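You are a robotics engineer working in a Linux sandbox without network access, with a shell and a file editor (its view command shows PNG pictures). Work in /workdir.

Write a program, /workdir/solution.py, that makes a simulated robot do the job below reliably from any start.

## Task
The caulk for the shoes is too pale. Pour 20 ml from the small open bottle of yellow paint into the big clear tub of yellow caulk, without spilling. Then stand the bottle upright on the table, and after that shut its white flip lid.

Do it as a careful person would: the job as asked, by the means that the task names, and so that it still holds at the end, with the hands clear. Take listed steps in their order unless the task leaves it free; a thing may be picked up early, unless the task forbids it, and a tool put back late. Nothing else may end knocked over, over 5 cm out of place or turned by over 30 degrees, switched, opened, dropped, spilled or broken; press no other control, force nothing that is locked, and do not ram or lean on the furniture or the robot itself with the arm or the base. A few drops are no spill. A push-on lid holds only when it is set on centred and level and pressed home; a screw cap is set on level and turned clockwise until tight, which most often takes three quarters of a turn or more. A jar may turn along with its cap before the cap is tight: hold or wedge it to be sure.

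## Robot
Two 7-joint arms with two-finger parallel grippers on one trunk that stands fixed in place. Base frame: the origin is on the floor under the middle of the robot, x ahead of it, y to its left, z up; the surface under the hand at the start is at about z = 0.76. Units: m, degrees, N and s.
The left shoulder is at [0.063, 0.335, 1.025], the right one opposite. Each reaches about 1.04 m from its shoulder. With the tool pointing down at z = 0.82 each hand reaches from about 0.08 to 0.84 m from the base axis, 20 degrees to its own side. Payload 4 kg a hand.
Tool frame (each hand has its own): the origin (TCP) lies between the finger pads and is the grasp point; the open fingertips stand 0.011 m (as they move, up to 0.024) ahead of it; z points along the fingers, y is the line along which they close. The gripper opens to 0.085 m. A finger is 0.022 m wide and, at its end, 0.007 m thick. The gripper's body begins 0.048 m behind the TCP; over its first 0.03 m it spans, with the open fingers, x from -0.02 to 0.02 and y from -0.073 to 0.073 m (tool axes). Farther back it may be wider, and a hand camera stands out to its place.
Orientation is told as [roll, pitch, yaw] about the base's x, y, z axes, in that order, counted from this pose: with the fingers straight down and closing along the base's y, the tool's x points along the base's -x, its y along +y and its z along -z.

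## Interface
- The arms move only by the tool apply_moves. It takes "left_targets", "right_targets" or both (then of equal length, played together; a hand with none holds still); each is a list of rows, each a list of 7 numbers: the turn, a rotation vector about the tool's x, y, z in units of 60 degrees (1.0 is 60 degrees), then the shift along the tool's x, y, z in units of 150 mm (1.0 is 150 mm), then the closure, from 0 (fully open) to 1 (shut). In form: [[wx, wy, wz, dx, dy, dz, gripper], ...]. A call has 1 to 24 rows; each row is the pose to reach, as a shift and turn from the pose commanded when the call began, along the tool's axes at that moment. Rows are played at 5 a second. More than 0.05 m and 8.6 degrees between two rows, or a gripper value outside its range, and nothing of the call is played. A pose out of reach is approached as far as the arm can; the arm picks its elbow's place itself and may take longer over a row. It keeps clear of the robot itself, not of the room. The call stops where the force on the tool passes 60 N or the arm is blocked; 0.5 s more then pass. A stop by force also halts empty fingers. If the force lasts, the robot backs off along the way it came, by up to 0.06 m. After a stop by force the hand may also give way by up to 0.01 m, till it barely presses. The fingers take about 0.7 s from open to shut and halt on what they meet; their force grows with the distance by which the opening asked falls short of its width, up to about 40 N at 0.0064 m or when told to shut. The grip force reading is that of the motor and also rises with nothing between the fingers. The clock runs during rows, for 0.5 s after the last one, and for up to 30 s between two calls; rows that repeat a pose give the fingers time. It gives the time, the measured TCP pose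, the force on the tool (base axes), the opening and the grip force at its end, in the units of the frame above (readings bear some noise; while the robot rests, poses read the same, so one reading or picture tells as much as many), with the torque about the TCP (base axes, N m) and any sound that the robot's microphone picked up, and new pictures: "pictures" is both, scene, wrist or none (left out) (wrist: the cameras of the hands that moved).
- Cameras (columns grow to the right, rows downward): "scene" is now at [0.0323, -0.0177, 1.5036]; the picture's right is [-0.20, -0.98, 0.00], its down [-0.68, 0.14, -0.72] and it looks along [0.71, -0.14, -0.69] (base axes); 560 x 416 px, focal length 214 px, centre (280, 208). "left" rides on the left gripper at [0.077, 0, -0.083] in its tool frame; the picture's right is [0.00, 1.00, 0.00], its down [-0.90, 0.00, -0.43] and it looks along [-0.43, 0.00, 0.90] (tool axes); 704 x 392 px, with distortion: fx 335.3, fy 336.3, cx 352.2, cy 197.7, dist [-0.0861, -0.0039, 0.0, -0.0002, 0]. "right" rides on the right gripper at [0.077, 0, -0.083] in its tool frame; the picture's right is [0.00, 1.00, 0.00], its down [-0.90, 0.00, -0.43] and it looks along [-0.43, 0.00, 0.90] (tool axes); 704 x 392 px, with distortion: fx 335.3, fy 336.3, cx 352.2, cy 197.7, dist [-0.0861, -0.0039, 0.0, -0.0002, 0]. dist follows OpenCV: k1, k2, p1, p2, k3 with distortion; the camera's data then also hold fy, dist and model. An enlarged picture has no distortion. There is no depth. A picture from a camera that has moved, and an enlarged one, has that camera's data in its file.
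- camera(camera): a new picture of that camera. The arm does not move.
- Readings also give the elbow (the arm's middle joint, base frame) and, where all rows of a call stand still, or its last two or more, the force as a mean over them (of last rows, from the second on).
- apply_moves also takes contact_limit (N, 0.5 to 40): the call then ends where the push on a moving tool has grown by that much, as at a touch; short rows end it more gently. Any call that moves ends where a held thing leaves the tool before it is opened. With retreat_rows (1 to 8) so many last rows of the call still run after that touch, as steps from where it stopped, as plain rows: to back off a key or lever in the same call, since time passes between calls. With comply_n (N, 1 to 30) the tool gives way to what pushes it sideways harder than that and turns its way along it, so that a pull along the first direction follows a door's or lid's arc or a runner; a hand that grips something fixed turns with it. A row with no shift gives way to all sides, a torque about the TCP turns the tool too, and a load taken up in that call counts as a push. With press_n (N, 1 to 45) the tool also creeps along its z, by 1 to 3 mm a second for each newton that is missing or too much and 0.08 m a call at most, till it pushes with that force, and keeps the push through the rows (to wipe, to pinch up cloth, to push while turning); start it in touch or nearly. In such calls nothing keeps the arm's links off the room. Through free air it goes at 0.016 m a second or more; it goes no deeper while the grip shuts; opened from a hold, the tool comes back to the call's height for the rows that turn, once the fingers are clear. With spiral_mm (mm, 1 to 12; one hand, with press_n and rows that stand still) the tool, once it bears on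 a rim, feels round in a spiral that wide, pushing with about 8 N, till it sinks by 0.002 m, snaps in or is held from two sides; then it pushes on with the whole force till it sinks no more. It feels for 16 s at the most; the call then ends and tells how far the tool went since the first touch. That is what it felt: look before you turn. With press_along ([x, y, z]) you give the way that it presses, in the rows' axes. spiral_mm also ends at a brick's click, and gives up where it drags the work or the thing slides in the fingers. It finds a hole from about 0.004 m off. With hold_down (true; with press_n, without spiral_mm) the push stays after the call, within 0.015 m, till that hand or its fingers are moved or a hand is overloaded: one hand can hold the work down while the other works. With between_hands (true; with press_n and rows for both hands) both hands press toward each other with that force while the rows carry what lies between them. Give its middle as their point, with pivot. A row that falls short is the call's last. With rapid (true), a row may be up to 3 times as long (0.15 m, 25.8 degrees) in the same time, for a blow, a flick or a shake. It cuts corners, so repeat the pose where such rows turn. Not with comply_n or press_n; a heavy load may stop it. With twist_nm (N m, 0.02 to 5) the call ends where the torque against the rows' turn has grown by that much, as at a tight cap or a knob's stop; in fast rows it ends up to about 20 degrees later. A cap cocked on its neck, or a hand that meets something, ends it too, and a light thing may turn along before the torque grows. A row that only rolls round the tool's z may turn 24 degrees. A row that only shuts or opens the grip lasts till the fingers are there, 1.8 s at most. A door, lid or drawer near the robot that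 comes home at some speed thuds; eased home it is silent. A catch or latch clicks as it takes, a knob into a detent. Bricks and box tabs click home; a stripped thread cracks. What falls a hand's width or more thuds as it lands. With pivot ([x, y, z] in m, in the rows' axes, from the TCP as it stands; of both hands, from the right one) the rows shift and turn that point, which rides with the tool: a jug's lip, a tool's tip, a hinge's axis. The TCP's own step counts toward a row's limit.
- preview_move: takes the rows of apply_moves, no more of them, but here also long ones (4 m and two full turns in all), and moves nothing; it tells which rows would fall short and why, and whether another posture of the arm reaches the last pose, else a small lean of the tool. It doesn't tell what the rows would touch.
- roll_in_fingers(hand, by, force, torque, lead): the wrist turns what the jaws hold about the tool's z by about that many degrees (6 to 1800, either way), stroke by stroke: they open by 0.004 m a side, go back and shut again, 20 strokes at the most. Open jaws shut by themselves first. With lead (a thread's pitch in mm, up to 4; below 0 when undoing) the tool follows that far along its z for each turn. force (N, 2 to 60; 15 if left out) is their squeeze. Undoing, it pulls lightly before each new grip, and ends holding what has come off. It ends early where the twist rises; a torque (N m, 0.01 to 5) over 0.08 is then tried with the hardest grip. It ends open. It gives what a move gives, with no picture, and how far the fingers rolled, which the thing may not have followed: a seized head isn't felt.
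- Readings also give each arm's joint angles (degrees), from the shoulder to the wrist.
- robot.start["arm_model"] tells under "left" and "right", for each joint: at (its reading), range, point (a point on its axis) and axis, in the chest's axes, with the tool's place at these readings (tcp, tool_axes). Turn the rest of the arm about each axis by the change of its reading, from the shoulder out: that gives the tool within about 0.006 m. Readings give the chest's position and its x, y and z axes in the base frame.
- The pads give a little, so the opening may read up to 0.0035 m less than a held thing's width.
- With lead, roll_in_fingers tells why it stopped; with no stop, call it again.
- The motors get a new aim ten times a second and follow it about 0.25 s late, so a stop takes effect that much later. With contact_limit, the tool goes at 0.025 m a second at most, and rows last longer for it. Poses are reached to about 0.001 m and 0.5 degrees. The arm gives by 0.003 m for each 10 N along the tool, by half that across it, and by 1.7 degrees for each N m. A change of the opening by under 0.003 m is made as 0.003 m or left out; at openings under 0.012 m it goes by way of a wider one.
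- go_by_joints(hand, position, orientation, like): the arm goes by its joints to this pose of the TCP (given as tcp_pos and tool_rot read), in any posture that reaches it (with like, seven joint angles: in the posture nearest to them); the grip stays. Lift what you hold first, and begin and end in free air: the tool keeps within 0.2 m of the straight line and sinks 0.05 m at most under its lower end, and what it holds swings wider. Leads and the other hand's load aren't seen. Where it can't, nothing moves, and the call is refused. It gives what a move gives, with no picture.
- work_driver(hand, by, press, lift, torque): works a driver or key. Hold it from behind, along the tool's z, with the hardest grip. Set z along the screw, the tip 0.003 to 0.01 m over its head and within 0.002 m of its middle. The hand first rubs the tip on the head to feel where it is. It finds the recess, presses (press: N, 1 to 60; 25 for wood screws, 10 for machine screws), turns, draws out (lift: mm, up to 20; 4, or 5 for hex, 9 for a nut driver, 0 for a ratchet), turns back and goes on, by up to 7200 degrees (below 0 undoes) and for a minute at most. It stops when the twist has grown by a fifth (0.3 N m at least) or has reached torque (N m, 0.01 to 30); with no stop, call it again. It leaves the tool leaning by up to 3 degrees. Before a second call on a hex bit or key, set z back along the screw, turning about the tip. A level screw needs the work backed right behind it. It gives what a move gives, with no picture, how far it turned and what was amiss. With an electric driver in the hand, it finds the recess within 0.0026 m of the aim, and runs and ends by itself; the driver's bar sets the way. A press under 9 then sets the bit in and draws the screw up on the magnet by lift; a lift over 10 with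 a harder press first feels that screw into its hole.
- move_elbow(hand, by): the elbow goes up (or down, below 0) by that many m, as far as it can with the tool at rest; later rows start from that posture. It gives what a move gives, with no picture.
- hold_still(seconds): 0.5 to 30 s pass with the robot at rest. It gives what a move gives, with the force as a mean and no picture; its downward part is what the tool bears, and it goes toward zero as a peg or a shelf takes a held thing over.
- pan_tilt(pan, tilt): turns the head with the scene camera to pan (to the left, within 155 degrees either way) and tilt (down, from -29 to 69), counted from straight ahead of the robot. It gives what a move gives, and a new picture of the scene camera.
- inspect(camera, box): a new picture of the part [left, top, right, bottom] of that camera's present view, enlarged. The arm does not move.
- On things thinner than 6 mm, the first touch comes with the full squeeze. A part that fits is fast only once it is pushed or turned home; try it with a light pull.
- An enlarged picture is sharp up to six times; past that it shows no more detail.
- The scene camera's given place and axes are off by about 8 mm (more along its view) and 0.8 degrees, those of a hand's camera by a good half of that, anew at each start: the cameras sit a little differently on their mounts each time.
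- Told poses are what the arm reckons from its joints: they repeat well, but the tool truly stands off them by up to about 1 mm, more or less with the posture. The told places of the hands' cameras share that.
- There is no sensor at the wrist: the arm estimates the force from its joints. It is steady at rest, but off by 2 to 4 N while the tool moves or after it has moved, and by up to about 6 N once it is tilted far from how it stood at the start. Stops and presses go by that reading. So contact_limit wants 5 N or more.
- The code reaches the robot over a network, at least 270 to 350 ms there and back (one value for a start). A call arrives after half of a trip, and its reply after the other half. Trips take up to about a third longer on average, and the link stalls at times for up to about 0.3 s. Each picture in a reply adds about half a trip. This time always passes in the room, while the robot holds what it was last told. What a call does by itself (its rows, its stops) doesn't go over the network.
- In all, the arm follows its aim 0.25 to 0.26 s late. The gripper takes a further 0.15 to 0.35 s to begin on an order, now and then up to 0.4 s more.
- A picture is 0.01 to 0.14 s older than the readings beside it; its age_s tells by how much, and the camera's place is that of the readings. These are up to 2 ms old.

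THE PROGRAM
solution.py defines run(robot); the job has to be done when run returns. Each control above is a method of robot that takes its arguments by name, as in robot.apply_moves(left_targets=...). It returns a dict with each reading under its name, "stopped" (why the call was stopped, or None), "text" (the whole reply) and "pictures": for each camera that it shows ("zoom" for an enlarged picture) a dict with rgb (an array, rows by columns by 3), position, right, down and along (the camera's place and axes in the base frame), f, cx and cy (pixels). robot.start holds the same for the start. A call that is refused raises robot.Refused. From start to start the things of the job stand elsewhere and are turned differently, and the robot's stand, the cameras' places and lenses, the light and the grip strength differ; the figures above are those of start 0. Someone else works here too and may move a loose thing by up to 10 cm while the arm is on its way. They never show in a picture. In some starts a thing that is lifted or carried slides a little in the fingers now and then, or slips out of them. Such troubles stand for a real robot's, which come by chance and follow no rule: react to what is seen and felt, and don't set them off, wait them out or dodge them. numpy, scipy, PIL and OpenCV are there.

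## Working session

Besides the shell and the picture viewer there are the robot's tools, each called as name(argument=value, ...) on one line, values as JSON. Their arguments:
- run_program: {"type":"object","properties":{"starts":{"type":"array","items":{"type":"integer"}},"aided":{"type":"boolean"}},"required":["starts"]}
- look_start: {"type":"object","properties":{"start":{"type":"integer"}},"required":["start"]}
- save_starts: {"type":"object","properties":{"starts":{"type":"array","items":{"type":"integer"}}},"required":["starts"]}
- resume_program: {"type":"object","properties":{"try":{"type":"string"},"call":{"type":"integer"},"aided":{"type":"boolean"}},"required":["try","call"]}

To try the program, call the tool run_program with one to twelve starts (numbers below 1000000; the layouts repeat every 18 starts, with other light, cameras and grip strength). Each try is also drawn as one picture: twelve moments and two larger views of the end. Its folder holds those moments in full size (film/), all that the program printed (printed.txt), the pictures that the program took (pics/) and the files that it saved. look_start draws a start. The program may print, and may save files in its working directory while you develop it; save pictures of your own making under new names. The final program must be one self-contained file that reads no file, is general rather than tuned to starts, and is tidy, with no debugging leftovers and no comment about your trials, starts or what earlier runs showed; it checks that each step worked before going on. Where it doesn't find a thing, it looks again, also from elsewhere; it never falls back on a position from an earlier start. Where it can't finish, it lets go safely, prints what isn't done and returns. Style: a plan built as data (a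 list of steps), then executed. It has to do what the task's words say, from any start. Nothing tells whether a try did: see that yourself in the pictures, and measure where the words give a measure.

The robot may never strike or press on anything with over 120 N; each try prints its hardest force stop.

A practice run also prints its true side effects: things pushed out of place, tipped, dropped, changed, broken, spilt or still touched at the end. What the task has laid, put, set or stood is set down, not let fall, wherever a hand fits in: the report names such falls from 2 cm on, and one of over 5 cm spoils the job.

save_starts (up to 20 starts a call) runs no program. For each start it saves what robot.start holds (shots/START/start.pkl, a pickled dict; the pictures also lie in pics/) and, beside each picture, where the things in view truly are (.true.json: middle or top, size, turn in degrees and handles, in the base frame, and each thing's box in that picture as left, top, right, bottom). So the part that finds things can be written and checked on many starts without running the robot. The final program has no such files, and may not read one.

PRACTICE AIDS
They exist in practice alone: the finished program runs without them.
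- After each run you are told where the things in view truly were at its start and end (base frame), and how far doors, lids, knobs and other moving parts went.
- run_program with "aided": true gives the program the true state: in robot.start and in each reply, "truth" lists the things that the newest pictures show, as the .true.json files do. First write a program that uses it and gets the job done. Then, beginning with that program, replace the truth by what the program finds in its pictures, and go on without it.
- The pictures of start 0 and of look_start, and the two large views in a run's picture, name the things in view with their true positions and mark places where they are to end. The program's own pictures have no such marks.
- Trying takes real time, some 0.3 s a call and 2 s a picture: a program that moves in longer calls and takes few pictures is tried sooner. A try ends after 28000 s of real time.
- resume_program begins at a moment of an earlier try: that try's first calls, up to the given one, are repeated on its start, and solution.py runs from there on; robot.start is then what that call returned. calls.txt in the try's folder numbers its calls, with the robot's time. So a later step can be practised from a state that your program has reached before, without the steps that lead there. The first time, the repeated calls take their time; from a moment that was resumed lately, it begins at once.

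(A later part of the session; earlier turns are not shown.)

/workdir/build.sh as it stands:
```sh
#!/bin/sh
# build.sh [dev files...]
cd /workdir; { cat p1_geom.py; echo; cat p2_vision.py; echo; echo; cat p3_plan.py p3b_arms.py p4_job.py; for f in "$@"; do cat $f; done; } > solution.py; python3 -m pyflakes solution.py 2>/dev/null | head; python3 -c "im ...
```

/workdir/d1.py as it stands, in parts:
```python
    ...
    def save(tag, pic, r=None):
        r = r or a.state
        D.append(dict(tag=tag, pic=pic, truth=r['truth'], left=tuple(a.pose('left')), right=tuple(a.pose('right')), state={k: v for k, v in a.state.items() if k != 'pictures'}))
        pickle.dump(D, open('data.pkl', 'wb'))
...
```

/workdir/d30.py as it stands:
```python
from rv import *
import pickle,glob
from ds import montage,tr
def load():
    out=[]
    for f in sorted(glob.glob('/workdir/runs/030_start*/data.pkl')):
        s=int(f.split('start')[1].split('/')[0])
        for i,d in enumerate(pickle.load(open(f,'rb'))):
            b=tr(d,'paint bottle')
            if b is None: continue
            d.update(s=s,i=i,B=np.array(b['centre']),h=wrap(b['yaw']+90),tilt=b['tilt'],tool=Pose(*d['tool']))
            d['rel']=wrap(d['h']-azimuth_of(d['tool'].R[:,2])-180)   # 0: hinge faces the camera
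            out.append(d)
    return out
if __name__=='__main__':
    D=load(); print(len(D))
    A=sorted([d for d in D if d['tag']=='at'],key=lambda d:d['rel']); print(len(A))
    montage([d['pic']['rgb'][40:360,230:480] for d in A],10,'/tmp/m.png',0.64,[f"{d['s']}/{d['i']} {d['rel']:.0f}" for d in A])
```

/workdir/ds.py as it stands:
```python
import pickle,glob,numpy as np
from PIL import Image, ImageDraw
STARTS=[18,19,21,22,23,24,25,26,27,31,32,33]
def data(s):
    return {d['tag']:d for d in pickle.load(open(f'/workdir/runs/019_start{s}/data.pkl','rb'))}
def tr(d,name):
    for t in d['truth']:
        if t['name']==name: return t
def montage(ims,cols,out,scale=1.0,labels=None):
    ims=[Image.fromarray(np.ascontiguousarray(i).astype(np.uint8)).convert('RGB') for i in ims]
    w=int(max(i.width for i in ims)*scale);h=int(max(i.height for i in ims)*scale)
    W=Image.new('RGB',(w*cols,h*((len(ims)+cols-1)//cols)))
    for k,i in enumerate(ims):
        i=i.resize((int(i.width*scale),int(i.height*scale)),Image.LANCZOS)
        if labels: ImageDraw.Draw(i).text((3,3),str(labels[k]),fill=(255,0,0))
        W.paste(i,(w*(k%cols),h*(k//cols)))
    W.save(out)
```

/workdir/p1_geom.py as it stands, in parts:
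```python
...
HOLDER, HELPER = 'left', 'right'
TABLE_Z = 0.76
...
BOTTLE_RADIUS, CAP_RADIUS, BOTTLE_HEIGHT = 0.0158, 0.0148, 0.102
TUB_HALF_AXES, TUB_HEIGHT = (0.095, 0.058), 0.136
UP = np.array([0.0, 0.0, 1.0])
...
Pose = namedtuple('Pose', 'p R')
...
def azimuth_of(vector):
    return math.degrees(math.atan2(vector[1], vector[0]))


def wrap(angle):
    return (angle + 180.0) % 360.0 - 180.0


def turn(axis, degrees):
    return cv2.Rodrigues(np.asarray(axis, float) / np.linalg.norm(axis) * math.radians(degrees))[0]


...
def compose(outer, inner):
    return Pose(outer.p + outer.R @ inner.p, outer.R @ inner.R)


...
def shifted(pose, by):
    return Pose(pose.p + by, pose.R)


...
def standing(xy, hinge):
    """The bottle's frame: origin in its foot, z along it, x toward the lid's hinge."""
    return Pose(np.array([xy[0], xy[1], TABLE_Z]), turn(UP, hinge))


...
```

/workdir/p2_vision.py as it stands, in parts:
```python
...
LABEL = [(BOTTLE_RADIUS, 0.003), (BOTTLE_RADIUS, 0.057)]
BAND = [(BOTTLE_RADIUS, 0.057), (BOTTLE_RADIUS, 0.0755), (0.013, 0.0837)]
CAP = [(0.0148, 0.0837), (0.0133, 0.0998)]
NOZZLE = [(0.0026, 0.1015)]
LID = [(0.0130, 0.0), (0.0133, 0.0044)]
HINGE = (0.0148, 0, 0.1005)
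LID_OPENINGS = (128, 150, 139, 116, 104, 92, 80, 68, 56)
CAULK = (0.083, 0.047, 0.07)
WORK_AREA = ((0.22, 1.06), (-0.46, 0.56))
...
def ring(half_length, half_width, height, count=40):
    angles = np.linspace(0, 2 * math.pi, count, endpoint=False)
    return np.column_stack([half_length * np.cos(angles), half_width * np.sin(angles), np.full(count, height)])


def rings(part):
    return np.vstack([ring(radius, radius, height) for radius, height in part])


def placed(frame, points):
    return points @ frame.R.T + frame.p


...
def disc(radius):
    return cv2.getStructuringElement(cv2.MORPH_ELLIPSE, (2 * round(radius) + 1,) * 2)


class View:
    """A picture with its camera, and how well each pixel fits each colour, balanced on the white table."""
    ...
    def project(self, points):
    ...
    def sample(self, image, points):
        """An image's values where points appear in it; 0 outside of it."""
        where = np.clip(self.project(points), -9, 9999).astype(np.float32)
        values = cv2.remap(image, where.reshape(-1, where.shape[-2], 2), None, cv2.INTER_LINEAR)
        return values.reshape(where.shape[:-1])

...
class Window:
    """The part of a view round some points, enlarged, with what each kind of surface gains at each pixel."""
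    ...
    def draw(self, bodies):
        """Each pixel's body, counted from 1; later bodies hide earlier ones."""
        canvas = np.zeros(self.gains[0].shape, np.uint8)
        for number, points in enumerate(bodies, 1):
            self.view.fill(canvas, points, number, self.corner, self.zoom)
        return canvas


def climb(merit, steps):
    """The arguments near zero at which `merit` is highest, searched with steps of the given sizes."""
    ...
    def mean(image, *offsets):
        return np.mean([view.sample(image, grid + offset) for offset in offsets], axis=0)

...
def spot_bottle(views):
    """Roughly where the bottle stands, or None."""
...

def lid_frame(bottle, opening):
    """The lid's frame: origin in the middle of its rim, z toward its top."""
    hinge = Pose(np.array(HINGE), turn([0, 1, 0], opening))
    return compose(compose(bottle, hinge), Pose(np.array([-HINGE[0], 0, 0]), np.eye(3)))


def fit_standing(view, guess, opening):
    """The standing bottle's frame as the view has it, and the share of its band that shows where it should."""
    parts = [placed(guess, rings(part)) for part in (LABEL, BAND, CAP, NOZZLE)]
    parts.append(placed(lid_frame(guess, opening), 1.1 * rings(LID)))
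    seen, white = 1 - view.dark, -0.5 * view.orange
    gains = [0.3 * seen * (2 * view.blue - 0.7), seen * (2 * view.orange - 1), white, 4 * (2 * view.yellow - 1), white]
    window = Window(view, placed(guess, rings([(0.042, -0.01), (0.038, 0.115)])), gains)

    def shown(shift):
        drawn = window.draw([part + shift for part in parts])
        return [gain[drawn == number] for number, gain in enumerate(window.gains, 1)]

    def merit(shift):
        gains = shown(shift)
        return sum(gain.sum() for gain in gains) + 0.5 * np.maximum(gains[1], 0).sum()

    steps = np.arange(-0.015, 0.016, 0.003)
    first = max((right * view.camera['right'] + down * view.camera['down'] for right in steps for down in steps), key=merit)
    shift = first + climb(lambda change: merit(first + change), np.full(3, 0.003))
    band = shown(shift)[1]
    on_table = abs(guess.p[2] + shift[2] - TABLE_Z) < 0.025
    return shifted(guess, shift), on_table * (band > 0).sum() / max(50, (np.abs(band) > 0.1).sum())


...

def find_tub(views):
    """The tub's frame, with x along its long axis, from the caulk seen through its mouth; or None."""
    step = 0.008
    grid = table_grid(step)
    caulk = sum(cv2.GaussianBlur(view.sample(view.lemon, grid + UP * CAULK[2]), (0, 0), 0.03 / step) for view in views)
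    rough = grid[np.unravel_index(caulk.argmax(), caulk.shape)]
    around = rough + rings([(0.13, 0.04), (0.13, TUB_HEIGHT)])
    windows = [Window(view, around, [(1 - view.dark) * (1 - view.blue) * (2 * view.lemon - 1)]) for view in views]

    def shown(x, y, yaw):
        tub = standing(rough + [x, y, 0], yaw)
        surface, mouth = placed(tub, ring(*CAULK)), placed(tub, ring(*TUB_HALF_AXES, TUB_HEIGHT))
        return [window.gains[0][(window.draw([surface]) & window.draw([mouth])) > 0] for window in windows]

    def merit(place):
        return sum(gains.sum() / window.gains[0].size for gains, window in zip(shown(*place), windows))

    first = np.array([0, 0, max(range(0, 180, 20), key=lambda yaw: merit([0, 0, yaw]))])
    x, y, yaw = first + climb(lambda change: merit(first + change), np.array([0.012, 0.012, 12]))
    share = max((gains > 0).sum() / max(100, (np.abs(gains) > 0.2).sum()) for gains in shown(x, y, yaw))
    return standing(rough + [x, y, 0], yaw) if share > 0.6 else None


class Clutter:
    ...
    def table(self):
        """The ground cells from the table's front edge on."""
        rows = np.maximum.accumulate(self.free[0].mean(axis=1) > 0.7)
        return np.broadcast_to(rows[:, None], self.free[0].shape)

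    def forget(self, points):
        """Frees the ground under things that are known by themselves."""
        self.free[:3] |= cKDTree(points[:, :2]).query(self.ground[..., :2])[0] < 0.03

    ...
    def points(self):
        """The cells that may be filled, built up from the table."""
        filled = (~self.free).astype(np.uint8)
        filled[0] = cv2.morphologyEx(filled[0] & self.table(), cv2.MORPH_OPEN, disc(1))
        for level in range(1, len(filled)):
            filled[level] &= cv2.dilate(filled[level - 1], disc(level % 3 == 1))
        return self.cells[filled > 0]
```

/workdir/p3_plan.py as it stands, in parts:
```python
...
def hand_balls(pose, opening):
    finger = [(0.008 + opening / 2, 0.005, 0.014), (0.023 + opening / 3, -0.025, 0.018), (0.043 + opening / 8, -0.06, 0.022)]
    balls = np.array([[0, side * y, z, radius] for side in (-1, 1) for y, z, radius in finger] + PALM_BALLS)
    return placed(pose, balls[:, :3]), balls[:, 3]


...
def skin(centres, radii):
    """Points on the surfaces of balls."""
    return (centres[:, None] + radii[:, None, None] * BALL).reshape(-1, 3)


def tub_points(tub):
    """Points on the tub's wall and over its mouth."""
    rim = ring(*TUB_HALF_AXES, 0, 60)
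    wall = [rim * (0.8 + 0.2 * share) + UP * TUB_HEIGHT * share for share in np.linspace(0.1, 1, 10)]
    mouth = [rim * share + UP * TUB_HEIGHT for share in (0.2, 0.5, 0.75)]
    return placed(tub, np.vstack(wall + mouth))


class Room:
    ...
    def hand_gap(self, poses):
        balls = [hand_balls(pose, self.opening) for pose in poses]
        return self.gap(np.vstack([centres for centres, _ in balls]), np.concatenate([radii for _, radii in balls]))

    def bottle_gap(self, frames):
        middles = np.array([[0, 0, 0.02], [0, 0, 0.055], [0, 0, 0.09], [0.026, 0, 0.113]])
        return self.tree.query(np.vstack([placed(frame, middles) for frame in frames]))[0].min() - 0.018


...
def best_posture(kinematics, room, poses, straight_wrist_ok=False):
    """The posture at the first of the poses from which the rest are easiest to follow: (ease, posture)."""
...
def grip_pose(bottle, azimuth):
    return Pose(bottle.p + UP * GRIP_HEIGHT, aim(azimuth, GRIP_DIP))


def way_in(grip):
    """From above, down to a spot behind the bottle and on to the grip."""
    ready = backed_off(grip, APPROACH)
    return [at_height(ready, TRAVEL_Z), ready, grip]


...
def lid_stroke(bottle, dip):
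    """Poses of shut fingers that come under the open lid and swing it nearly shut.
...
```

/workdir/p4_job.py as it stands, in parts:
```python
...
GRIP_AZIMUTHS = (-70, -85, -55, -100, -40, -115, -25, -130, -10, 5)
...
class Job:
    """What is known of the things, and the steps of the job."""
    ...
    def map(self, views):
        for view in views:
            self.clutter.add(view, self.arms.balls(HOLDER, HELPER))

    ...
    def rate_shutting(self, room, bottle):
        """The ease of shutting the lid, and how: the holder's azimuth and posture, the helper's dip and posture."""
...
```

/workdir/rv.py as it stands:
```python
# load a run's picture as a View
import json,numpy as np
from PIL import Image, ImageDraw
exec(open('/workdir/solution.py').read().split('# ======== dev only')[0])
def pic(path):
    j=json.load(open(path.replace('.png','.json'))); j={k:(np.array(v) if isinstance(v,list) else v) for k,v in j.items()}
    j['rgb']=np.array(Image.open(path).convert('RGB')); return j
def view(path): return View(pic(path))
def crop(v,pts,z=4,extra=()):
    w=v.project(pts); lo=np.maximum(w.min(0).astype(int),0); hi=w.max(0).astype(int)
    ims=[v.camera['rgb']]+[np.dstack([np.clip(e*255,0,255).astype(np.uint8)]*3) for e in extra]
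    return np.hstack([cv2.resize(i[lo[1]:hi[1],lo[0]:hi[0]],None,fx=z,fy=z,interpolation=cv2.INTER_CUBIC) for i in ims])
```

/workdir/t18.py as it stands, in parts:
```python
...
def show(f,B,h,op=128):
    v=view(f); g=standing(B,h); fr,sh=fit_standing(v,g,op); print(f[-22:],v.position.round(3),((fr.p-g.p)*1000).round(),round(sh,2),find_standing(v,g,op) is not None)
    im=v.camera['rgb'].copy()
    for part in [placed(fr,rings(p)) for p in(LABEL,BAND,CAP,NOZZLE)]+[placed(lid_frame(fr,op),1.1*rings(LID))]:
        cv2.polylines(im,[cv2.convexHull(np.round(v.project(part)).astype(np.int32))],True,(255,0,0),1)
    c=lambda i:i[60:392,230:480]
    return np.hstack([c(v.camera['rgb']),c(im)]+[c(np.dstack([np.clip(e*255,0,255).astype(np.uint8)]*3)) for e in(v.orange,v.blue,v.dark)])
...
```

```bash
cd /workdir && cp p2_vision.py /tmp/p2_old.py && python3 - <<'EOF'
s=open('p2_vision.py').read()
a=s.index('def lid_frame('); b=s.index('def find_tub(')
new='''def fit_body(view, guess):
    """How well the view fits the bottle standing near the guess, its frame, and how many of its coloured parts show."""
    parts = [placed(guess, rings(part)) for part in (LABEL, BAND, NOZZLE, CAP)]
    parts.append(placed(compose(guess, OPEN_LID), 1.1 * rings(LID)))
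    seen, white = 1 - view.dark, -0.5 * view.orange
    gains = [0.3 * seen * (2 * view.blue - 0.7), seen * (2 * view.orange - 1), white, 4 * (2 * view.yellow - 1), white]
    window = Window(view, placed(guess, rings([(0.042, -0.01), (0.038, 0.115)])), gains)

    def shown(shift):
        drawn = window.draw([part + shift for part in parts])
        return [gain[drawn == number] for number, gain in enumerate(window.gains, 1)]

    def merit(shift):
        gains = shown(shift)
        return sum(gain.sum() for gain in gains) + 0.5 * np.maximum(gains[1], 0).sum()

    steps = np.arange(-0.015, 0.016, 0.003)
    first = max((right * view.camera['right'] + down * view.camera['down'] for right in steps for down in steps), key=merit)
    shift = first + climb(lambda change: merit(first + change), np.full(3, 0.003))
    label, band, _, nozzle, _ = ((gain > 0).sum() / max(20, (np.abs(gain) > 0.05).sum()) for gain in shown(shift))
    return merit(shift), shifted(guess, shift), sum([label > 0.15, band > 0.5, nozzle > 0.4])


def is_standing(frame):
    """Whether a frame as a camera has it lies on the table, within the camera's error."""
    return frame is not None and abs(frame.p[2] - TABLE_Z) < 0.025


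def find_standing(view, guess):
    """The guessed frame shifted to where the bottle's body shows, whichever way its lid hangs; or None."""
    fits = [fit_body(view, Pose(guess.p, turn(UP, angle) @ guess.R)) for angle in range(0, 360, 60)]
    _, frame, parts = max(fits, key=lambda fit: fit[0])
    return Pose(frame.p, guess.R) if parts >= 2 and is_standing(frame) else None


def onto_table(view, bottle):
    """A standing bottle's frame, moved along the line of sight until it stands on the table."""
    sight = bottle.p + 0.09 * UP - view.position
    return shifted(bottle, sight * (TABLE_Z - bottle.p[2]) / sight[2])


def nozzle_signs(view, points):
    """How much the view looks like the spot of paint on the white cap at each of the points."""
    near = points[:, None] + ring(0.0016, 0.0016, 0, 8)
    around = points[:, None] + ring(0.008, 0.008, -0.002, 16)
    paint = view.sample(0.7 * view.yellow + 0.3 * view.orange, near).mean(axis=1)
    return paint * view.sample(view.pale, around).mean(axis=1) ** 2


class CloseUp:
    """The faint outlines of the white cap and lid in a view from this near."""

    def __init__(self, view, distance):
        self.view = view
        mm = 0.001 * view.camera['f'] / distance
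        grey = cv2.GaussianBlur(np.log(view.grey + 0.3), (0, 0), 0.35 * mm)
        self.slopes = [cv2.Sobel(grey, cv2.CV_32F, *order) * mm / 8 for order in ((1, 0), (0, 1))]
        self.plug = cv2.GaussianBlur(cv2.dilate(view.yellow * (1 - view.orange), disc(2 * mm)), (0, 0), mm)

    def on_edges(self, circles):
        """For each circle of points, how well it lies on edges that run its way."""
        where = self.view.project(circles)
        way = np.roll(where, 1, axis=1) - np.roll(where, -1, axis=1)
        way /= np.linalg.norm(way, axis=2, keepdims=True) + 1e-6
        dx, dy = (self.view.sample(slope, circles) for slope in self.slopes)
        across, lengthwise = np.abs(dx * way[..., 1] - dy * way[..., 0]), np.abs(dx * way[..., 0] + dy * way[..., 1])
        return ((across - 1.5 * lengthwise) / (np.hypot(dx, dy) + 0.02)).mean(axis=1)

    def merits(self, feet, axes):
        """For each frame of the bottle, how well its cap, the edge of its shoulder and its open lid fit."""
        def each(points):
            return points @ axes.swapaxes(1, 2) + feet[:, None]

        shoulder, cap = (self.view.sample(self.view.orange, each(rings([part]))) for part in ((0.0155, 0.079), (0.0146, 0.0862)))
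        lid = sum(self.on_edges(each(placed(OPEN_LID, rings([part])))) for part in LID) / len(LID)
        plug = self.view.sample(self.plug, each(OPEN_LID.p[None]))[:, 0]
        return self.on_edges(each(rings(CAP[1:]))) + 1.5 * (shoulder - cap).mean(axis=1) + lid + 0.15 * plug


def find_top(view, guess, axis, leeway):
    """The bottle's frame from its top seen close up; it may have slid, and turned by `leeway` about the axis.  Or None."""
    top = UP * NOZZLE[0][1]
    expected = placed(guess, top) - view.position
    distance = np.linalg.norm(expected)
    close_up = CloseUp(view, distance)

    def nozzles(asides, farther=0.0):
        sights = expected / distance + asides @ np.array([view.camera['right'], view.camera['down']])
        return view.position + sights * (1 + farther) * distance / np.linalg.norm(sights, axis=1, keepdims=True)

    def frames(changes):
        axes = Rotation.from_rotvec(np.radians(changes[:, 3:]) * axis).as_matrix() @ guess.R
        return nozzles(changes[:, :2], changes[:, 2:3]) - axes @ top, axes

    def merit(change):
        return close_up.merits(*frames(change[None]))[0]

    asides = np.dstack(np.meshgrid(np.arange(-0.3, 0.3, 0.006), np.arange(-0.55, 0.55, 0.006)))
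    signs = cv2.GaussianBlur(nozzle_signs(view, nozzles(asides.reshape(-1, 2))).reshape(asides.shape[:2]), (0, 0), 3)
    spots = asides[(signs == cv2.dilate(signs, disc(15))) & (signs > max(0.12, 0.5 * signs.max()))]
    firsts = []
    for right, down in spots[:4]:
        changes = np.array(list(itertools.product([right], down + np.array([-0.01, 0, 0.01]),
                                                  np.arange(-0.2, 0.8, 0.025), range(-leeway, leeway + 1, 3))))
        firsts += list(changes[np.argsort(-close_up.merits(*frames(changes)))[:6]])
    peaks = [first + climb(lambda change: merit(first + change), np.array([0.005, 0.005, 0.02, 2])) for first in firsts]
    best = max(peaks, key=merit, default=None)
    if best is None or merit(best) < 0.5:
        return None
    return Pose(*(part[0] for part in frames(best[None])))


'''
new=new.replace("for part in (LABEL, BAND, NOZZLE, CAP)]","for part in (LABEL, BAND, CAP, NOZZLE)]")
s=s[:a]+new+s[b:]
s=s.replace('''HINGE = (0.0148, 0, 0.1005)
LID_OPENINGS = (128, 150, 139, 116, 104, 92, 80, 68, 56)
''','''HINGE = Pose(np.array([0.0148, 0, 0.1005]), turn([0, 1, 0], 128))
OPEN_LID = compose(HINGE, Pose(np.array([-0.0148, 0, 0]), np.eye(3)))
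''')
open('p2_vision.py','w').write(s)
EOF
./build.sh
cat > t26.py <<'EOF'
from d30 import *
from multiprocessing import Pool
import time
D=[d for d in load() if d['tag'] in('at','down','shut')]
from ds import STARTS,data
for s in STARTS:
    for k,d in data(s).items():
        if k in('at','reshut'):
            b=tr(d,'paint bottle'); d.update(s=s,i=k,B=np.array(b['centre']),h=wrap(b['yaw']+90),rel=0); D.append(d)
def one(k):
    d=D[k]; rng=np.random.default_rng(k); t0=time.time()
    v=View(d['pic']); g=standing(d['B'][:2]+rng.uniform(-0.01,0.01,2),rng.uniform(0,360))
    f=find_top(v,g,UP,180); t=time.time()-t0
    if f is None: return (d['s'],d['i'],'NONE')
    cu=CloseUp(v,np.linalg.norm(placed(g,UP*.1015)-v.position)); m=cu.merits(f.p[None],f.R[None])[0]
    r=find_top(v,Pose(f.p,turn(UP,180)@f.R),UP,150); mr=cu.merits(r.p[None],r.R[None])[0] if r else 0
    b=onto_table(v,f)
    return (d['s'],d['i'],round(d['rel']),*((b.p-d['B'])[:2]*1000).round(),round(1000*(f.p[2]-TABLE_Z)),round(wrap(azimuth_of(f.R[:,0])-d['h'])),round(m,2),round(m-mr,2),round(t,1))
if __name__=='__main__':
    R=Pool(2).map(one,range(len(D)))
    print([r for r in R if len(r)==3])
    R=[r for r in R if len(r)>3]
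    A=np.array([r[3:] for r in R]); print(len(A)); print(np.percentile(A,[0,5,50,95,100],axis=0).round(2))
    for k in np.argsort(A[:,5])[:8]: print(*R[k])
    for k in np.argsort(-np.abs(A[:,3]))[:4]: print(*R[k])
EOF
time OMP_NUM_THREADS=1 python3 t26.py
```

```text
[]
186
[[-5.00e+00 -7.00e+00 -2.30e+01 -1.74e+02  6.70e-01 -1.10e-01  8.00e-01]
 [-4.00e+00 -6.00e+00 -1.20e+01 -2.00e+00  9.60e-01  4.00e-02  8.00e-01]
 [ 0.00e+00 -1.00e+00  0.00e+00  1.00e+00  1.40e+00  2.80e-01  1.70e+00]
 [ 5.00e+00  2.00e+00  7.00e+00  3.00e+00  1.98e+00  5.90e-01  3.95e+00]
 [ 7.00e+00  3.00e+00  9.00e+00  1.26e+02  2.27e+00  9.90e-01  6.00e+00]]
67 5 79 -1.0 2.0 -11 0 1.31 -0.11 2.5
67 15 20 -4.0 2.0 -22 -174 0.7 -0.1 2.5
67 17 20 -4.0 2.0 -23 -173 0.67 -0.08 2.6
21 at 0 3.0 -6.0 -7 126 1.89 -0.06 0.8
64 17 -22 0.0 -0.0 4 1 0.92 -0.03 1.7
48 23 7 -2.0 -2.0 -10 1 0.93 -0.02 2.6
53 5 -66 4.0 -7.0 4 2 1.81 -0.01 3.2
64 14 -23 0.0 0.0 5 1 0.85 0.01 0.8
67 15 20 -4.0 2.0 -22 -174 0.7 -0.1 2.5
67 17 20 -4.0 2.0 -23 -173 0.67 -0.08 2.6
21 at 0 3.0 -6.0 -7 126 1.89 -0.06 0.8
56 11 83 5.0 -3.0 -12 5 1.72 0.27 3.6
real	5m21.144s
user	8m51.106s
sys	0m37.623s
```

```bash
cd /workdir && cat > t27.py <<'EOF'
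from t26 import *
def outline(v,frs):
    im=v.camera['rgb'].copy()
    for fr,col in zip(frs,((255,0,0),(0,160,0))):
      if fr is not None:
        for c in [ring(0.0133,0.0133,0.0998),ring(.0155,.0155,.079),placed(OPEN_LID,ring(.013,.013,0)),placed(OPEN_LID,ring(.0133,.0133,0.0044)),placed(OPEN_LID,ring(.001,.001,0))]:
            cv2.polylines(im,[np.round(v.project(placed(fr,c))).astype(np.int32)],True,col,1)
    return im[92:392,190:560]
if __name__=='__main__':
    ims=[]
    for key in ((67,15),(67,14),(64,17),(21,'at'),(68,20),(66,2),(28,26),(29,8)):
        d=[d for d in D if (d['s'],d['i'])==key][0]; v=View(d['pic']); g=standing(d['B'],d['h'])
        f=find_top(v,g,UP,6); cu=CloseUp(v,np.linalg.norm(placed(g,UP*.1015)-v.position))
        print(key,cu.merits(f.p[None],f.R[None]).round(2),[cu.on_edges(placed(f,placed(OPEN_LID,rings([p])))[None]).round(2) for p in LID],cu.on_edges(placed(f,rings(CAP[1:]))[None]).round(2),round(1000*(f.p[2]-TABLE_Z)))
        ims+=[v.camera['rgb'][92:392,190:560],outline(v,[f])]
    montage(ims,4,'/tmp/m.png')
EOF
python3 t27.py
```

```text
(67, 15) [0.82] [array([0.16]), array([0.4])] [0.24] -15
(67, 14) [1.03] [array([0.52]), array([0.32])] [0.4] -5
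(64, 17) [0.94] [array([0.39]), array([0.19])] [0.37] 4
(21, 'at') [1.96] [array([0.73]), array([0.38])] [0.64] -4
(68, 20) [0.96] [array([0.36]), array([0.15])] [0.5] 0
(66, 2) [1.31] [array([0.35]), array([0.2])] [0.69] 8
(28, 26) [1.32] [array([0.4]), array([0.18])] [0.7] 3
(29, 8) [0.99] [array([0.55]), array([0.47])] [0.21] -10
```

View /tmp/m.png

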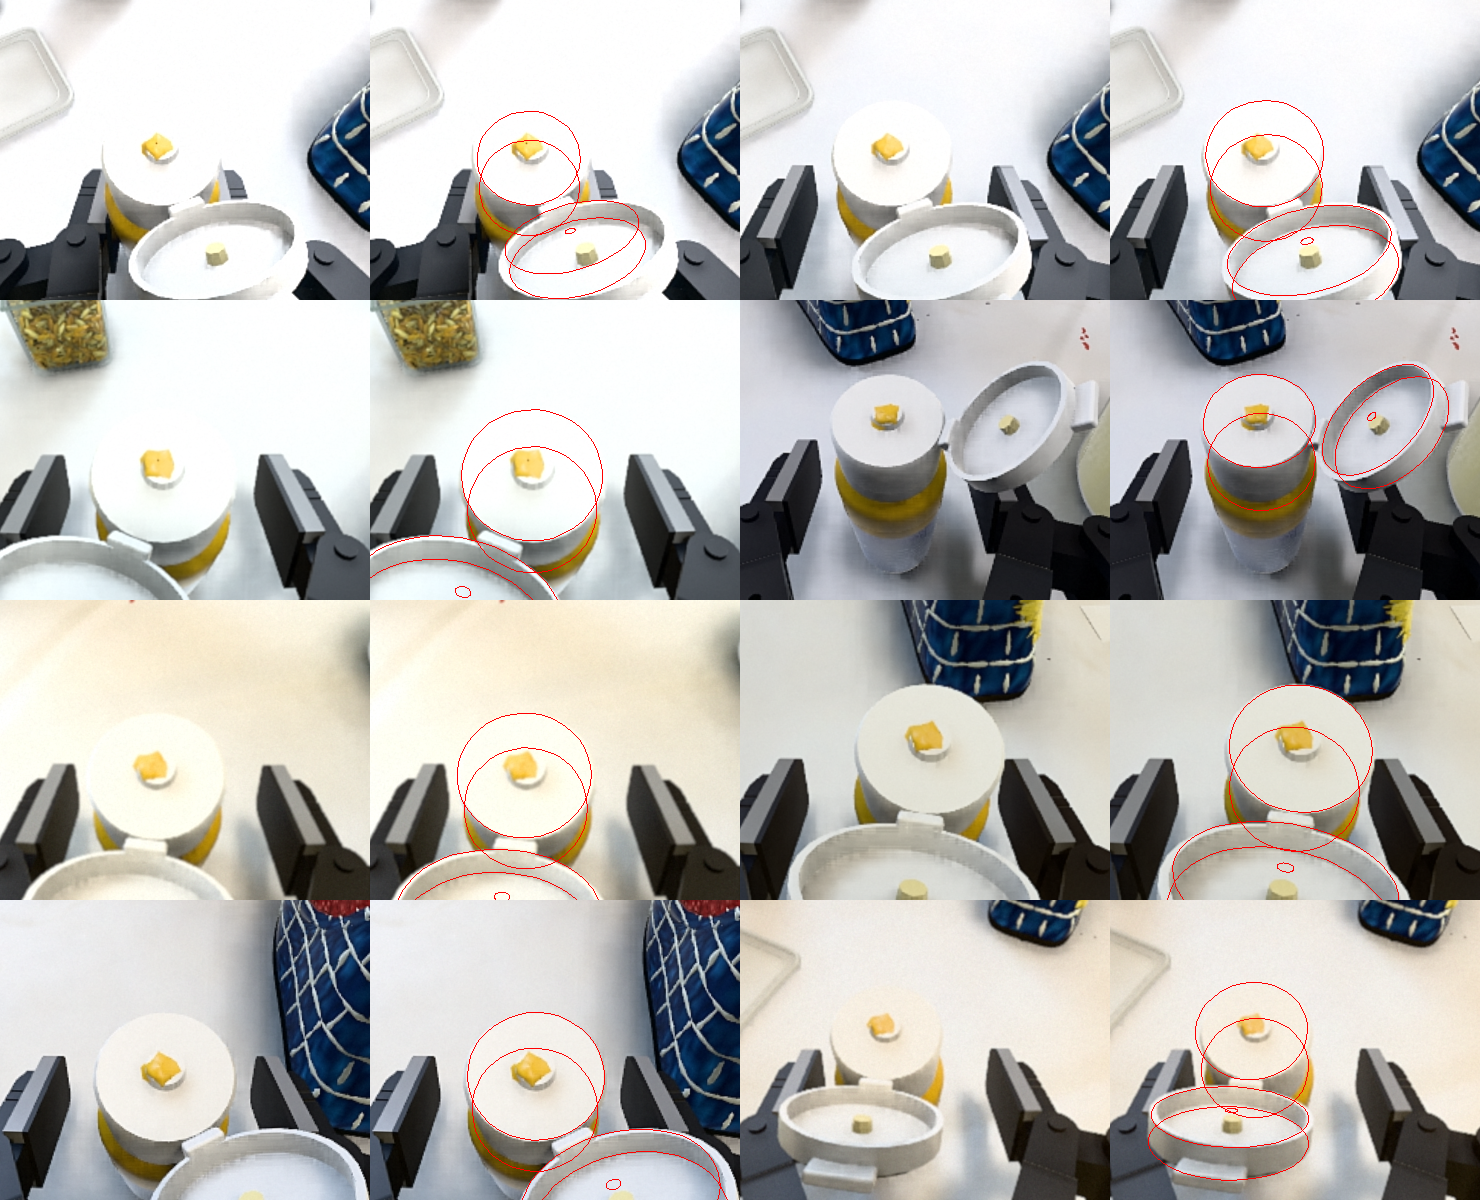

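```bash
cd /workdir && cat > t28.py <<'EOF'
from t26 import *
from scipy.optimize import minimize
S=[d for d in D if d['tag'] in('at','reshut') and (d['pic']['rgb'].max(2)>=251).mean()<0.3]
def prep(k):
    d=S[k]; v=View(d['pic']); g=standing(d['B'],d['h']); f=find_top(v,g,UP,6); return tuple(f)
if __name__=='__main__':
    F=[Pose(*f) for f in Pool(2).map(prep,range(len(S)))]
    V=[View(d['pic']) for d in S]; CU=[CloseUp(v,np.linalg.norm(placed(f,UP*.1015)-v.position)) for v,f in zip(V,F)]
    print(len(S),'mean z',np.mean([f.p[2]-TABLE_Z for f in F]))
    pickle.dump([tuple(f) for f in F],open('/tmp/F.pkl','wb'))
    rs=np.arange(0.011,0.0161,0.0002); ims=[]
    for name,zs,fr in (('cap',np.arange(0.096,0.1031,0.0002),lambda f:f),('lid',np.arange(-0.002,0.0071,0.0002),lambda f:compose(f,OPEN_LID))):
        C=np.array([ring(r,r,z) for z in zs for r in rs])
        M=np.mean([cu.on_edges(placed(fr(f),C)) for cu,f in zip(CU,F)],axis=0).reshape(len(zs),len(rs))
        pk=(M==cv2.dilate(M,np.ones((5,5))))&(M>0.1)
        print(name,[(round(rs[j],4),round(zs[i],4),round(M[i,j],2)) for i,j in zip(*np.nonzero(pk))])
        ims.append(cv2.resize(np.dstack([np.clip(M*350,0,255)]*3),None,fx=10,fy=10,interpolation=cv2.INTER_NEAREST))
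    P=np.array([[x,0,z] for x in np.arange(-0.002,0.0021,0.0005) for z in np.arange(-0.002,0.005,0.0005)])
    M=np.mean([cu.view.sample(cv2.GaussianBlur(cu.view.yellow,(0,0),5),placed(compose(f,OPEN_LID),P)) for cu,f in zip(CU,F)],axis=0); print('plug',P[M.argmax()],M.max())
    P=np.array([[x,y,z] for x in np.arange(-0.002,0.0021,0.0004) for y in np.arange(-0.002,0.0021,0.0004) for z in np.arange(0.1,0.105,0.0005)])
    M=np.mean([cu.view.sample(cv2.GaussianBlur(cu.view.yellow,(0,0),7),placed(f,P)) for cu,f in zip(CU,F)],axis=0); print('paint',P[M.argmax()],M.max())
    montage(ims,2,'/tmp/m.png')
EOF
OMP_NUM_THREADS=1 python3 t28.py
```

```text
64 mean z -0.0016231941881017804
cap [(np.float64(0.0132), np.float64(0.0998), np.float64(0.56))]
lid [(np.float64(0.013), np.float64(0.0), np.float64(0.55)), (np.float64(0.011), np.float64(0.003), np.float64(0.34)), (np.float64(0.0134), np.float64(0.0044), np.float64(0.35))]
plug [-0.0005  0.      0.003 ] 0.30979833
paint [ 0.     -0.0008  0.1015] 0.75383866
```

```bash
cd /workdir && python3 - <<'EOF'
s=open('p2_vision.py').read()
s=s.replace('''        self.plug = cv2.GaussianBlur(cv2.dilate(view.yellow * (1 - view.orange), disc(2 * mm)), (0, 0), mm)
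''','''        self.yellow_near = cv2.GaussianBlur(cv2.dilate(view.yellow, disc(1.5 * mm)), (0, 0), mm)
''')
s=s.replace('''        plug = self.view.sample(self.plug, each(OPEN_LID.p[None]))[:, 0]
        return self.on_edges(each(rings(CAP[1:]))) + 1.5 * (shoulder - cap).mean(axis=1) + lid + 0.15 * plug
''','''        plug, round_plug = (self.view.sample(self.yellow_near, each(placed(OPEN_LID, ring(radius, radius, 0.0025, 8))))
                            for radius in (0.0005, 0.007))
        return (self.on_edges(each(rings(CAP[1:]))) + 1.5 * (shoulder - cap).mean(axis=1)
                + lid + 0.4 * plug.mean(axis=1) * (1 - round_plug.max(axis=1)))
''')
a=s.index("    firsts = []\n"); b=s.index("    best = max(peaks")
s=s[:a]+'''    firsts = []
    for (right, down), angles in itertools.product(spots[:4], np.array_split(np.arange(-leeway, leeway + 1, 3), 12)):
        changes = np.array(list(itertools.product([right], down + np.array([-0.01, 0, 0.01]), np.arange(-0.2, 0.8, 0.025), angles)))
        firsts.append(changes[close_up.merits(*frames(changes)).argmax()])
    peaks = [first + climb(lambda change: merit(first + change), np.array([0.005, 0.005, 0.02, 2]))
             for first in sorted(firsts, key=merit)[-6:]]
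'''+s[b:]
open('p2_vision.py','w').write(s)
s=open('t26.py').read()
s=s.replace("UP,150)","UP,135)")
open('t26.py','w').write(s)
EOF
./build.sh; time OMP_NUM_THREADS=1 python3 t26.py
```

```text
[]
186
[[ -4.    -7.   -12.    -5.     0.72  -0.03   0.7 ]
 [ -3.    -6.   -11.    -2.     1.     0.15   0.8 ]
 [ -0.    -1.     0.     1.     1.52   0.41   1.1 ]
 [  5.     2.     8.     3.     2.13   0.75   1.9 ]
 [  7.     3.     9.     6.     2.43   1.13   2.4 ]]
67 5 79 -1.0 2.0 -9 0 1.35 -0.03 1.8
67 2 81 -1.0 2.0 -8 -1 1.46 0.1 1.9
68 21 -8 -2.0 2.0 0 -1 1.11 0.1 0.9
68 23 -8 -2.0 2.0 0 0 1.0 0.12 1.8
67 17 20 -2.0 1.0 -4 1 0.8 0.13 1.8
48 23 7 -2.0 -2.0 -11 0 1.01 0.13 1.2
68 20 -6 -3.0 2.0 0 1 0.96 0.13 1.0
67 20 65 -1.0 1.0 -7 1 1.62 0.14 1.4
56 11 83 5.0 -3.0 -12 6 1.75 0.3 2.0
67 21 67 -1.0 1.0 -6 -5 1.43 0.29 1.0
23 at 0 -4.0 -4.0 1 -4 2.03 0.54 0.9
48 5 -10 -1.0 -1.0 -7 4 1.23 0.31 1.1
real	3m22.352s
user	6m33.928s
sys	0m3.034s
```

```bash
cd /workdir && cat > t29.py <<'EOF'
from t27 import *
ims=[]
for key in ((67,5),(67,2),(68,21),(67,17),(48,23),(67,20)):
    d=[d for d in D if (d['s'],d['i'])==key][0]; v=View(d['pic']); g=standing(d['B'],d['h'])
    f=find_top(v,g,UP,33); r=find_top(v,Pose(f.p,turn(UP,180)@f.R),UP,135); cu=CloseUp(v,np.linalg.norm(placed(g,UP*.1015)-v.position))
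    print(key,[(cu.merits(x.p[None],x.R[None]).round(2),round(1000*(x.p[2]-TABLE_Z))) for x in (f,r)])
    ims+=[outline(v,[f,r])]
montage(ims,3,'/tmp/m.png')
EOF
python3 t29.py
```

```text
(67, 5) [(array([1.49]), -5), (array([1.26]), -9)]
(67, 2) [(array([1.44]), -8), (array([1.18]), -8)]
(68, 21) [(array([1.11]), 0), (array([1.01]), 0)]
(67, 17) [(array([0.77]), -4), (array([0.65]), -19)]
(48, 23) [(array([1.05]), -10), (array([0.88]), -11)]
(67, 20) [(array([1.68]), -7), (array([1.55]), -7)]
```

View /tmp/m.png

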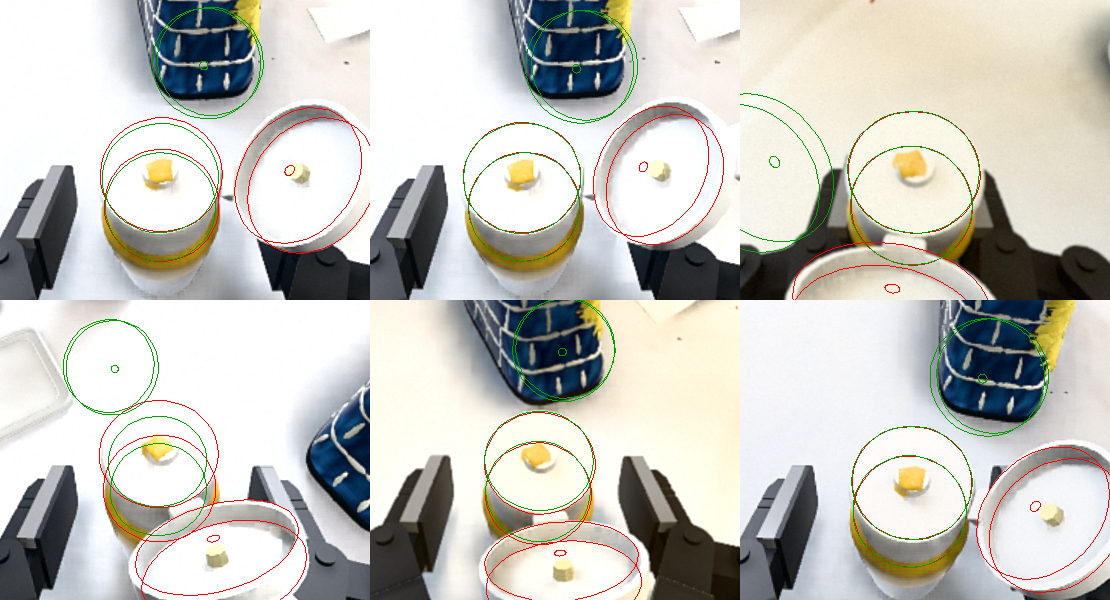

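```bash
cd /workdir && python3 - <<'EOF'
s=open('p2_vision.py').read()
a=s.index("        shoulder, cap = (self.view.sample(self.view.orange"); b=s.index("def find_top(")
s=s[:a]+'''        def colour(image, points):
            return self.view.sample(image, each(points)).mean(axis=1)

        def in_lid(radius):
            return placed(OPEN_LID, ring(radius, radius, 0.0025, 12))

        view = self.view
        shoulder = colour(view.orange, rings([(0.0155, 0.079)])) - colour(view.orange, rings([(0.0146, 0.0862)]))
        rims = np.mean([self.on_edges(each(placed(OPEN_LID, rings([part])))) for part in LID], axis=0)
        plug = colour(self.yellow_near, in_lid(0.0005)) * (1 - colour(self.yellow_near, in_lid(0.007))) ** 2
        not_white = colour(view.blue, in_lid(0.009)) + colour(view.dark, in_lid(0.009))
        return self.on_edges(each(rings(CAP[1:]))) + 1.5 * shoulder + rims + 0.4 * plug - 0.5 * not_white


'''+s[b:]
open('p2_vision.py','w').write(s)
EOF
./build.sh; time OMP_NUM_THREADS=1 python3 t26.py; cat runs/028_start51/log.txt | cut -c1-190 | grep -v "grip t" | head -30
```

```text
[]
186
[[  -4.     -8.    -20.   -169.      0.64   -0.17    0.8 ]
 [  -3.     -6.    -11.     -2.      1.02    0.19    0.9 ]
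 [  -0.     -1.      0.      1.      1.54    0.44    1.3 ]
 [   5.      2.      7.75    3.      2.14    0.76    1.8 ]
 [   7.      3.      9.      4.      2.39    1.15    2.4 ]]
67 17 20 -3.0 2.0 -20 -169 0.64 -0.17 1.7
64 17 -22 0.0 1.0 7 3 0.72 -0.01 1.4
64 15 -22 0.0 0.0 5 2 1.1 0.07 1.0
64 14 -23 -1.0 1.0 4 2 0.82 0.1 0.9
68 21 -8 -2.0 2.0 0 -1 1.11 0.1 0.9
68 23 -8 -2.0 2.0 0 0 1.0 0.12 1.7
67 15 20 -2.0 1.0 -3 0 0.84 0.15 1.8
68 20 -6 -3.0 2.0 0 1 0.96 0.17 0.9
67 17 20 -3.0 2.0 -20 -169 0.64 -0.17 1.7
67 21 67 -1.0 1.0 -6 -5 1.43 0.33 1.0
48 5 -10 -1.0 -1.0 -7 4 1.24 0.41 1.4
24 at 0 -1.0 2.0 -8 4 1.97 0.5 1.3
survey t 0-31 wall 33 cpu 0.5 bottle [0.68  0.004] 0 None true ([0.685, 0.011, 0.811], -129.0, 0) around None w None
   pick see the lid -85 ease 0.58 of 10
see_lid t 31-43 wall 23 cpu 1.2 bottle [0.681 0.006] -126 128 true ([0.685, 0.011, 0.811], -129.0, 0) around None w None
   pick work on the bottle (array([0.54, 0.14, 0.76]), -125) ease 0.33 of 3
   pick carry the bottle to a clear spot (-70, -70) ease 0.31 of 1
bring t 43-122 wall 155 cpu 10.7 bottle [0.535 0.144] -133 150 true ([0.537, 0.149, 0.811], -137.0, 0) around None w None
   pick pour -70 ease 0.41 of 1
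weigh t 122-295 wall 193 cpu 1.6 bottle [0.528 0.133] -136 150 true ([0.532, 0.135, 0.811], -138.0, 0) around -70 w 0.59
   pick fake [ 0.66 -0.18  0.76] ease 0.07 of 5
   pick watch the tub 70 ease 1.00 of 1
   pick pour -75 ease 0.06 of 5
   DIP [105.58, 1] took 0 w 0.59 lean 5.8
pour t 295-367 wall 261 cpu 7.5 bottle [0.522 0.139] -139 150 true ([0.526, 0.139, 0.811], -137.0, 0) around -70 w None
bring t 367-367 wall 39 cpu 37.9 bottle [0.522 0.139] -139 150 true ([0.526, 0.139, 0.811], -137.0, 0) around -70 w None
   recovered t 407.0 ([0.526, 0.139, 0.811], 0)
survey t 407-421 wall 69 cpu 0.6 bottle [0.516 0.136] 0 None true ([0.526, 0.139, 0.811], -137.0, 0) around None w None
   pick see the lid -70 ease 1.00 of 1
see_lid t 421-430 wall 49 cpu 1.1 bottle [0.524 0.133] -138 128 true ([0.526, 0.139, 0.811], -137.0, 0) around None w None
bring t 430-430 wall 37 cpu 37.1 bottle [0.524 0.133] -138 128 true ([0.526, 0.139, 0.811], -137.0, 0) around None w None
   recovered t 467.7 ([0.526, 0.139, 0.811], 0)
survey t 468-480 wall 53 cpu 0.6 bottle [0.516 0.136] 0 None true ([0.526, 0.139, 0.811], -137.0, 0) around None w None
   pick see the lid -70 ease 1.00 of 9
see_lid t 480-491 wall 61 cpu 1.4 bottle [0.524 0.134] -138 128 true ([0.526, 0.139, 0.811], -137.0, 0) around None w None
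bring t 491-491 wall 38 cpu 37.6 bottle [0.524 0.134] -138 128 true ([0.526, 0.139, 0.811], -137.0, 0) around None w None
   recovered t 528.1 ([0.526, 0.139, 0.811], 0)
survey t 528-542 wall 54 cpu 0.6 bottle [0.516 0.136] 0 None true ([0.526, 0.139, 0.811], -137.0, 0) around None w None
   pick see the lid -85 ease 1.00 of 9
see_lid t 542-551 wall 31 cpu 1.1 bottle [0.522 0.134] -138 128 true ([0.526, 0.139, 0.811], -137.0, 0) around None w None
bring t 551-551 wall 36 cpu 36.0 bottle [0.522 0.134] -138 128 true ([0.526, 0.139, 0.811], -137.0, 0) around None w None
   recovered t 586.7 ([0.526, 0.139, 0.811], 0)
real	3m36.268s
user	7m2.609s
sys	0m2.941s
```

```bash
cd /workdir && python3 - <<'EOF'
s=open('p2_vision.py').read()
s=s.replace("NOZZLE = [(0.0026, 0.1015)]\n","NOZZLE = [(0.0026, 0.1015)]\nPAINT_SPOT = np.array([0, -0.0008, 0.1015])\n")
s=s.replace("    top = UP * NOZZLE[0][1]\n    expected = placed(guess, top) - view.position","    expected = placed(guess, PAINT_SPOT) - view.position")
s=s.replace("changes[:, 2:3]) - axes @ top, axes","changes[:, 2:3]) - axes @ PAINT_SPOT, axes")
open('p2_vision.py','w').write(s)
EOF
./build.sh; (OMP_NUM_THREADS=1 python3 t26.py > /tmp/t26.out 2>&1 &)
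cat > t30.py <<'EOF'
from rv import *
import pickle,sys
def job_of(run,upto=5):
    M=pickle.load(open(f'runs/{run}/maps.pkl','rb'))
    class R: Refused=Exception
    r=R(); r.start=dict(M[0][1],pictures={i:c for i,c in enumerate(M[0][0])})
    j=Job(r); V=[]
    for cams,state in M[1:upto]:
        j.arms.state=state; vs=[View(c) for c in cams]; j.map(vs); V+=vs
    j.tub=find_tub(V); foot=spot_bottle(V); j.bottle=standing(foot,0); j.clutter.forget(np.vstack([tub_points(j.tub),foot]))
    return j
if __name__=='__main__':
    j=job_of('028_start51'); print(j.tub.p,azimuth_of(j.tub.R[:,0]))
    room=j.room(); b=standing((0.522,0.139),-139)
    print('bottle gap',room.bottle_gap([b]),'shut',j.rate_shutting(room,b)[0])
    P=j.clutter.points(); im=np.zeros((70,70),np.uint8)
    for p in P:
        i,k=int((1.07-p[0])/0.015),int((0.56-p[1])/0.015); im[i,k]=max(im[i,k],int(40+(p[2]-0.76)*700))
    im=cv2.applyColorMap(cv2.resize(im,None,fx=10,fy=10,interpolation=cv2.INTER_NEAREST),cv2.COLORMAP_INFERNO)[...,::-1].copy()
    for p in list(placed(j.tub,ring(*TUB_HALF_AXES,0)))+[b.p]: cv2.circle(im,(int((0.56-p[1])/0.0015),int((1.07-p[0])/0.0015)),3,(0,255,0),-1)
    Image.fromarray(im).save('/tmp/m.png')
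    for az in GRIP_AZIMUTHS[:4]:
        grip=grip_pose(b,az); beside=j.room(skin(*hand_balls(grip,2*BOTTLE_RADIUS)),opening=0)
        print(az,round(best_posture(j.arms.kinematics[HOLDER],room,way_in(grip))[0],2),[(dip,round(best_posture(j.arms.kinematics[HELPER],beside,lid_stroke(b,dip),True)[0],2),round(beside.hand_gap(lid_stroke(b,dip)),3)) for dip in (45,55,65,75)])
EOF
python3 t30.py
```

```text
[ 0.53761527 -0.05354984  0.76      ] 9.875848526042066
bottle gap 0.10454386019823707 shut 0.3911473432835588
-70 1.0 [(45, np.float64(0.24), np.float64(0.008)), (55, np.float64(0.06), np.float64(0.002)), (65, -1.0, np.float64(-0.007)), (75, -1.0, np.float64(-0.014))]
-85 1.0 [(45, np.float64(0.39), np.float64(0.014)), (55, np.float64(0.16), np.float64(0.006)), (65, -1.0, np.float64(-0.002)), (75, -1.0, np.float64(-0.006))]
-55 0.68 [(45, np.float64(0.03), np.float64(0.001)), (55, -1.0, np.float64(-0.007)), (65, -1.0, np.float64(-0.013)), (75, -1.0, np.float64(-0.015))]
-100 -0.29 [(45, np.float64(0.51), np.float64(0.018)), (55, np.float64(0.32), np.float64(0.011)), (65, np.float64(0.07), np.float64(0.003)), (75, -1.0, np.float64(-0.006))]
```

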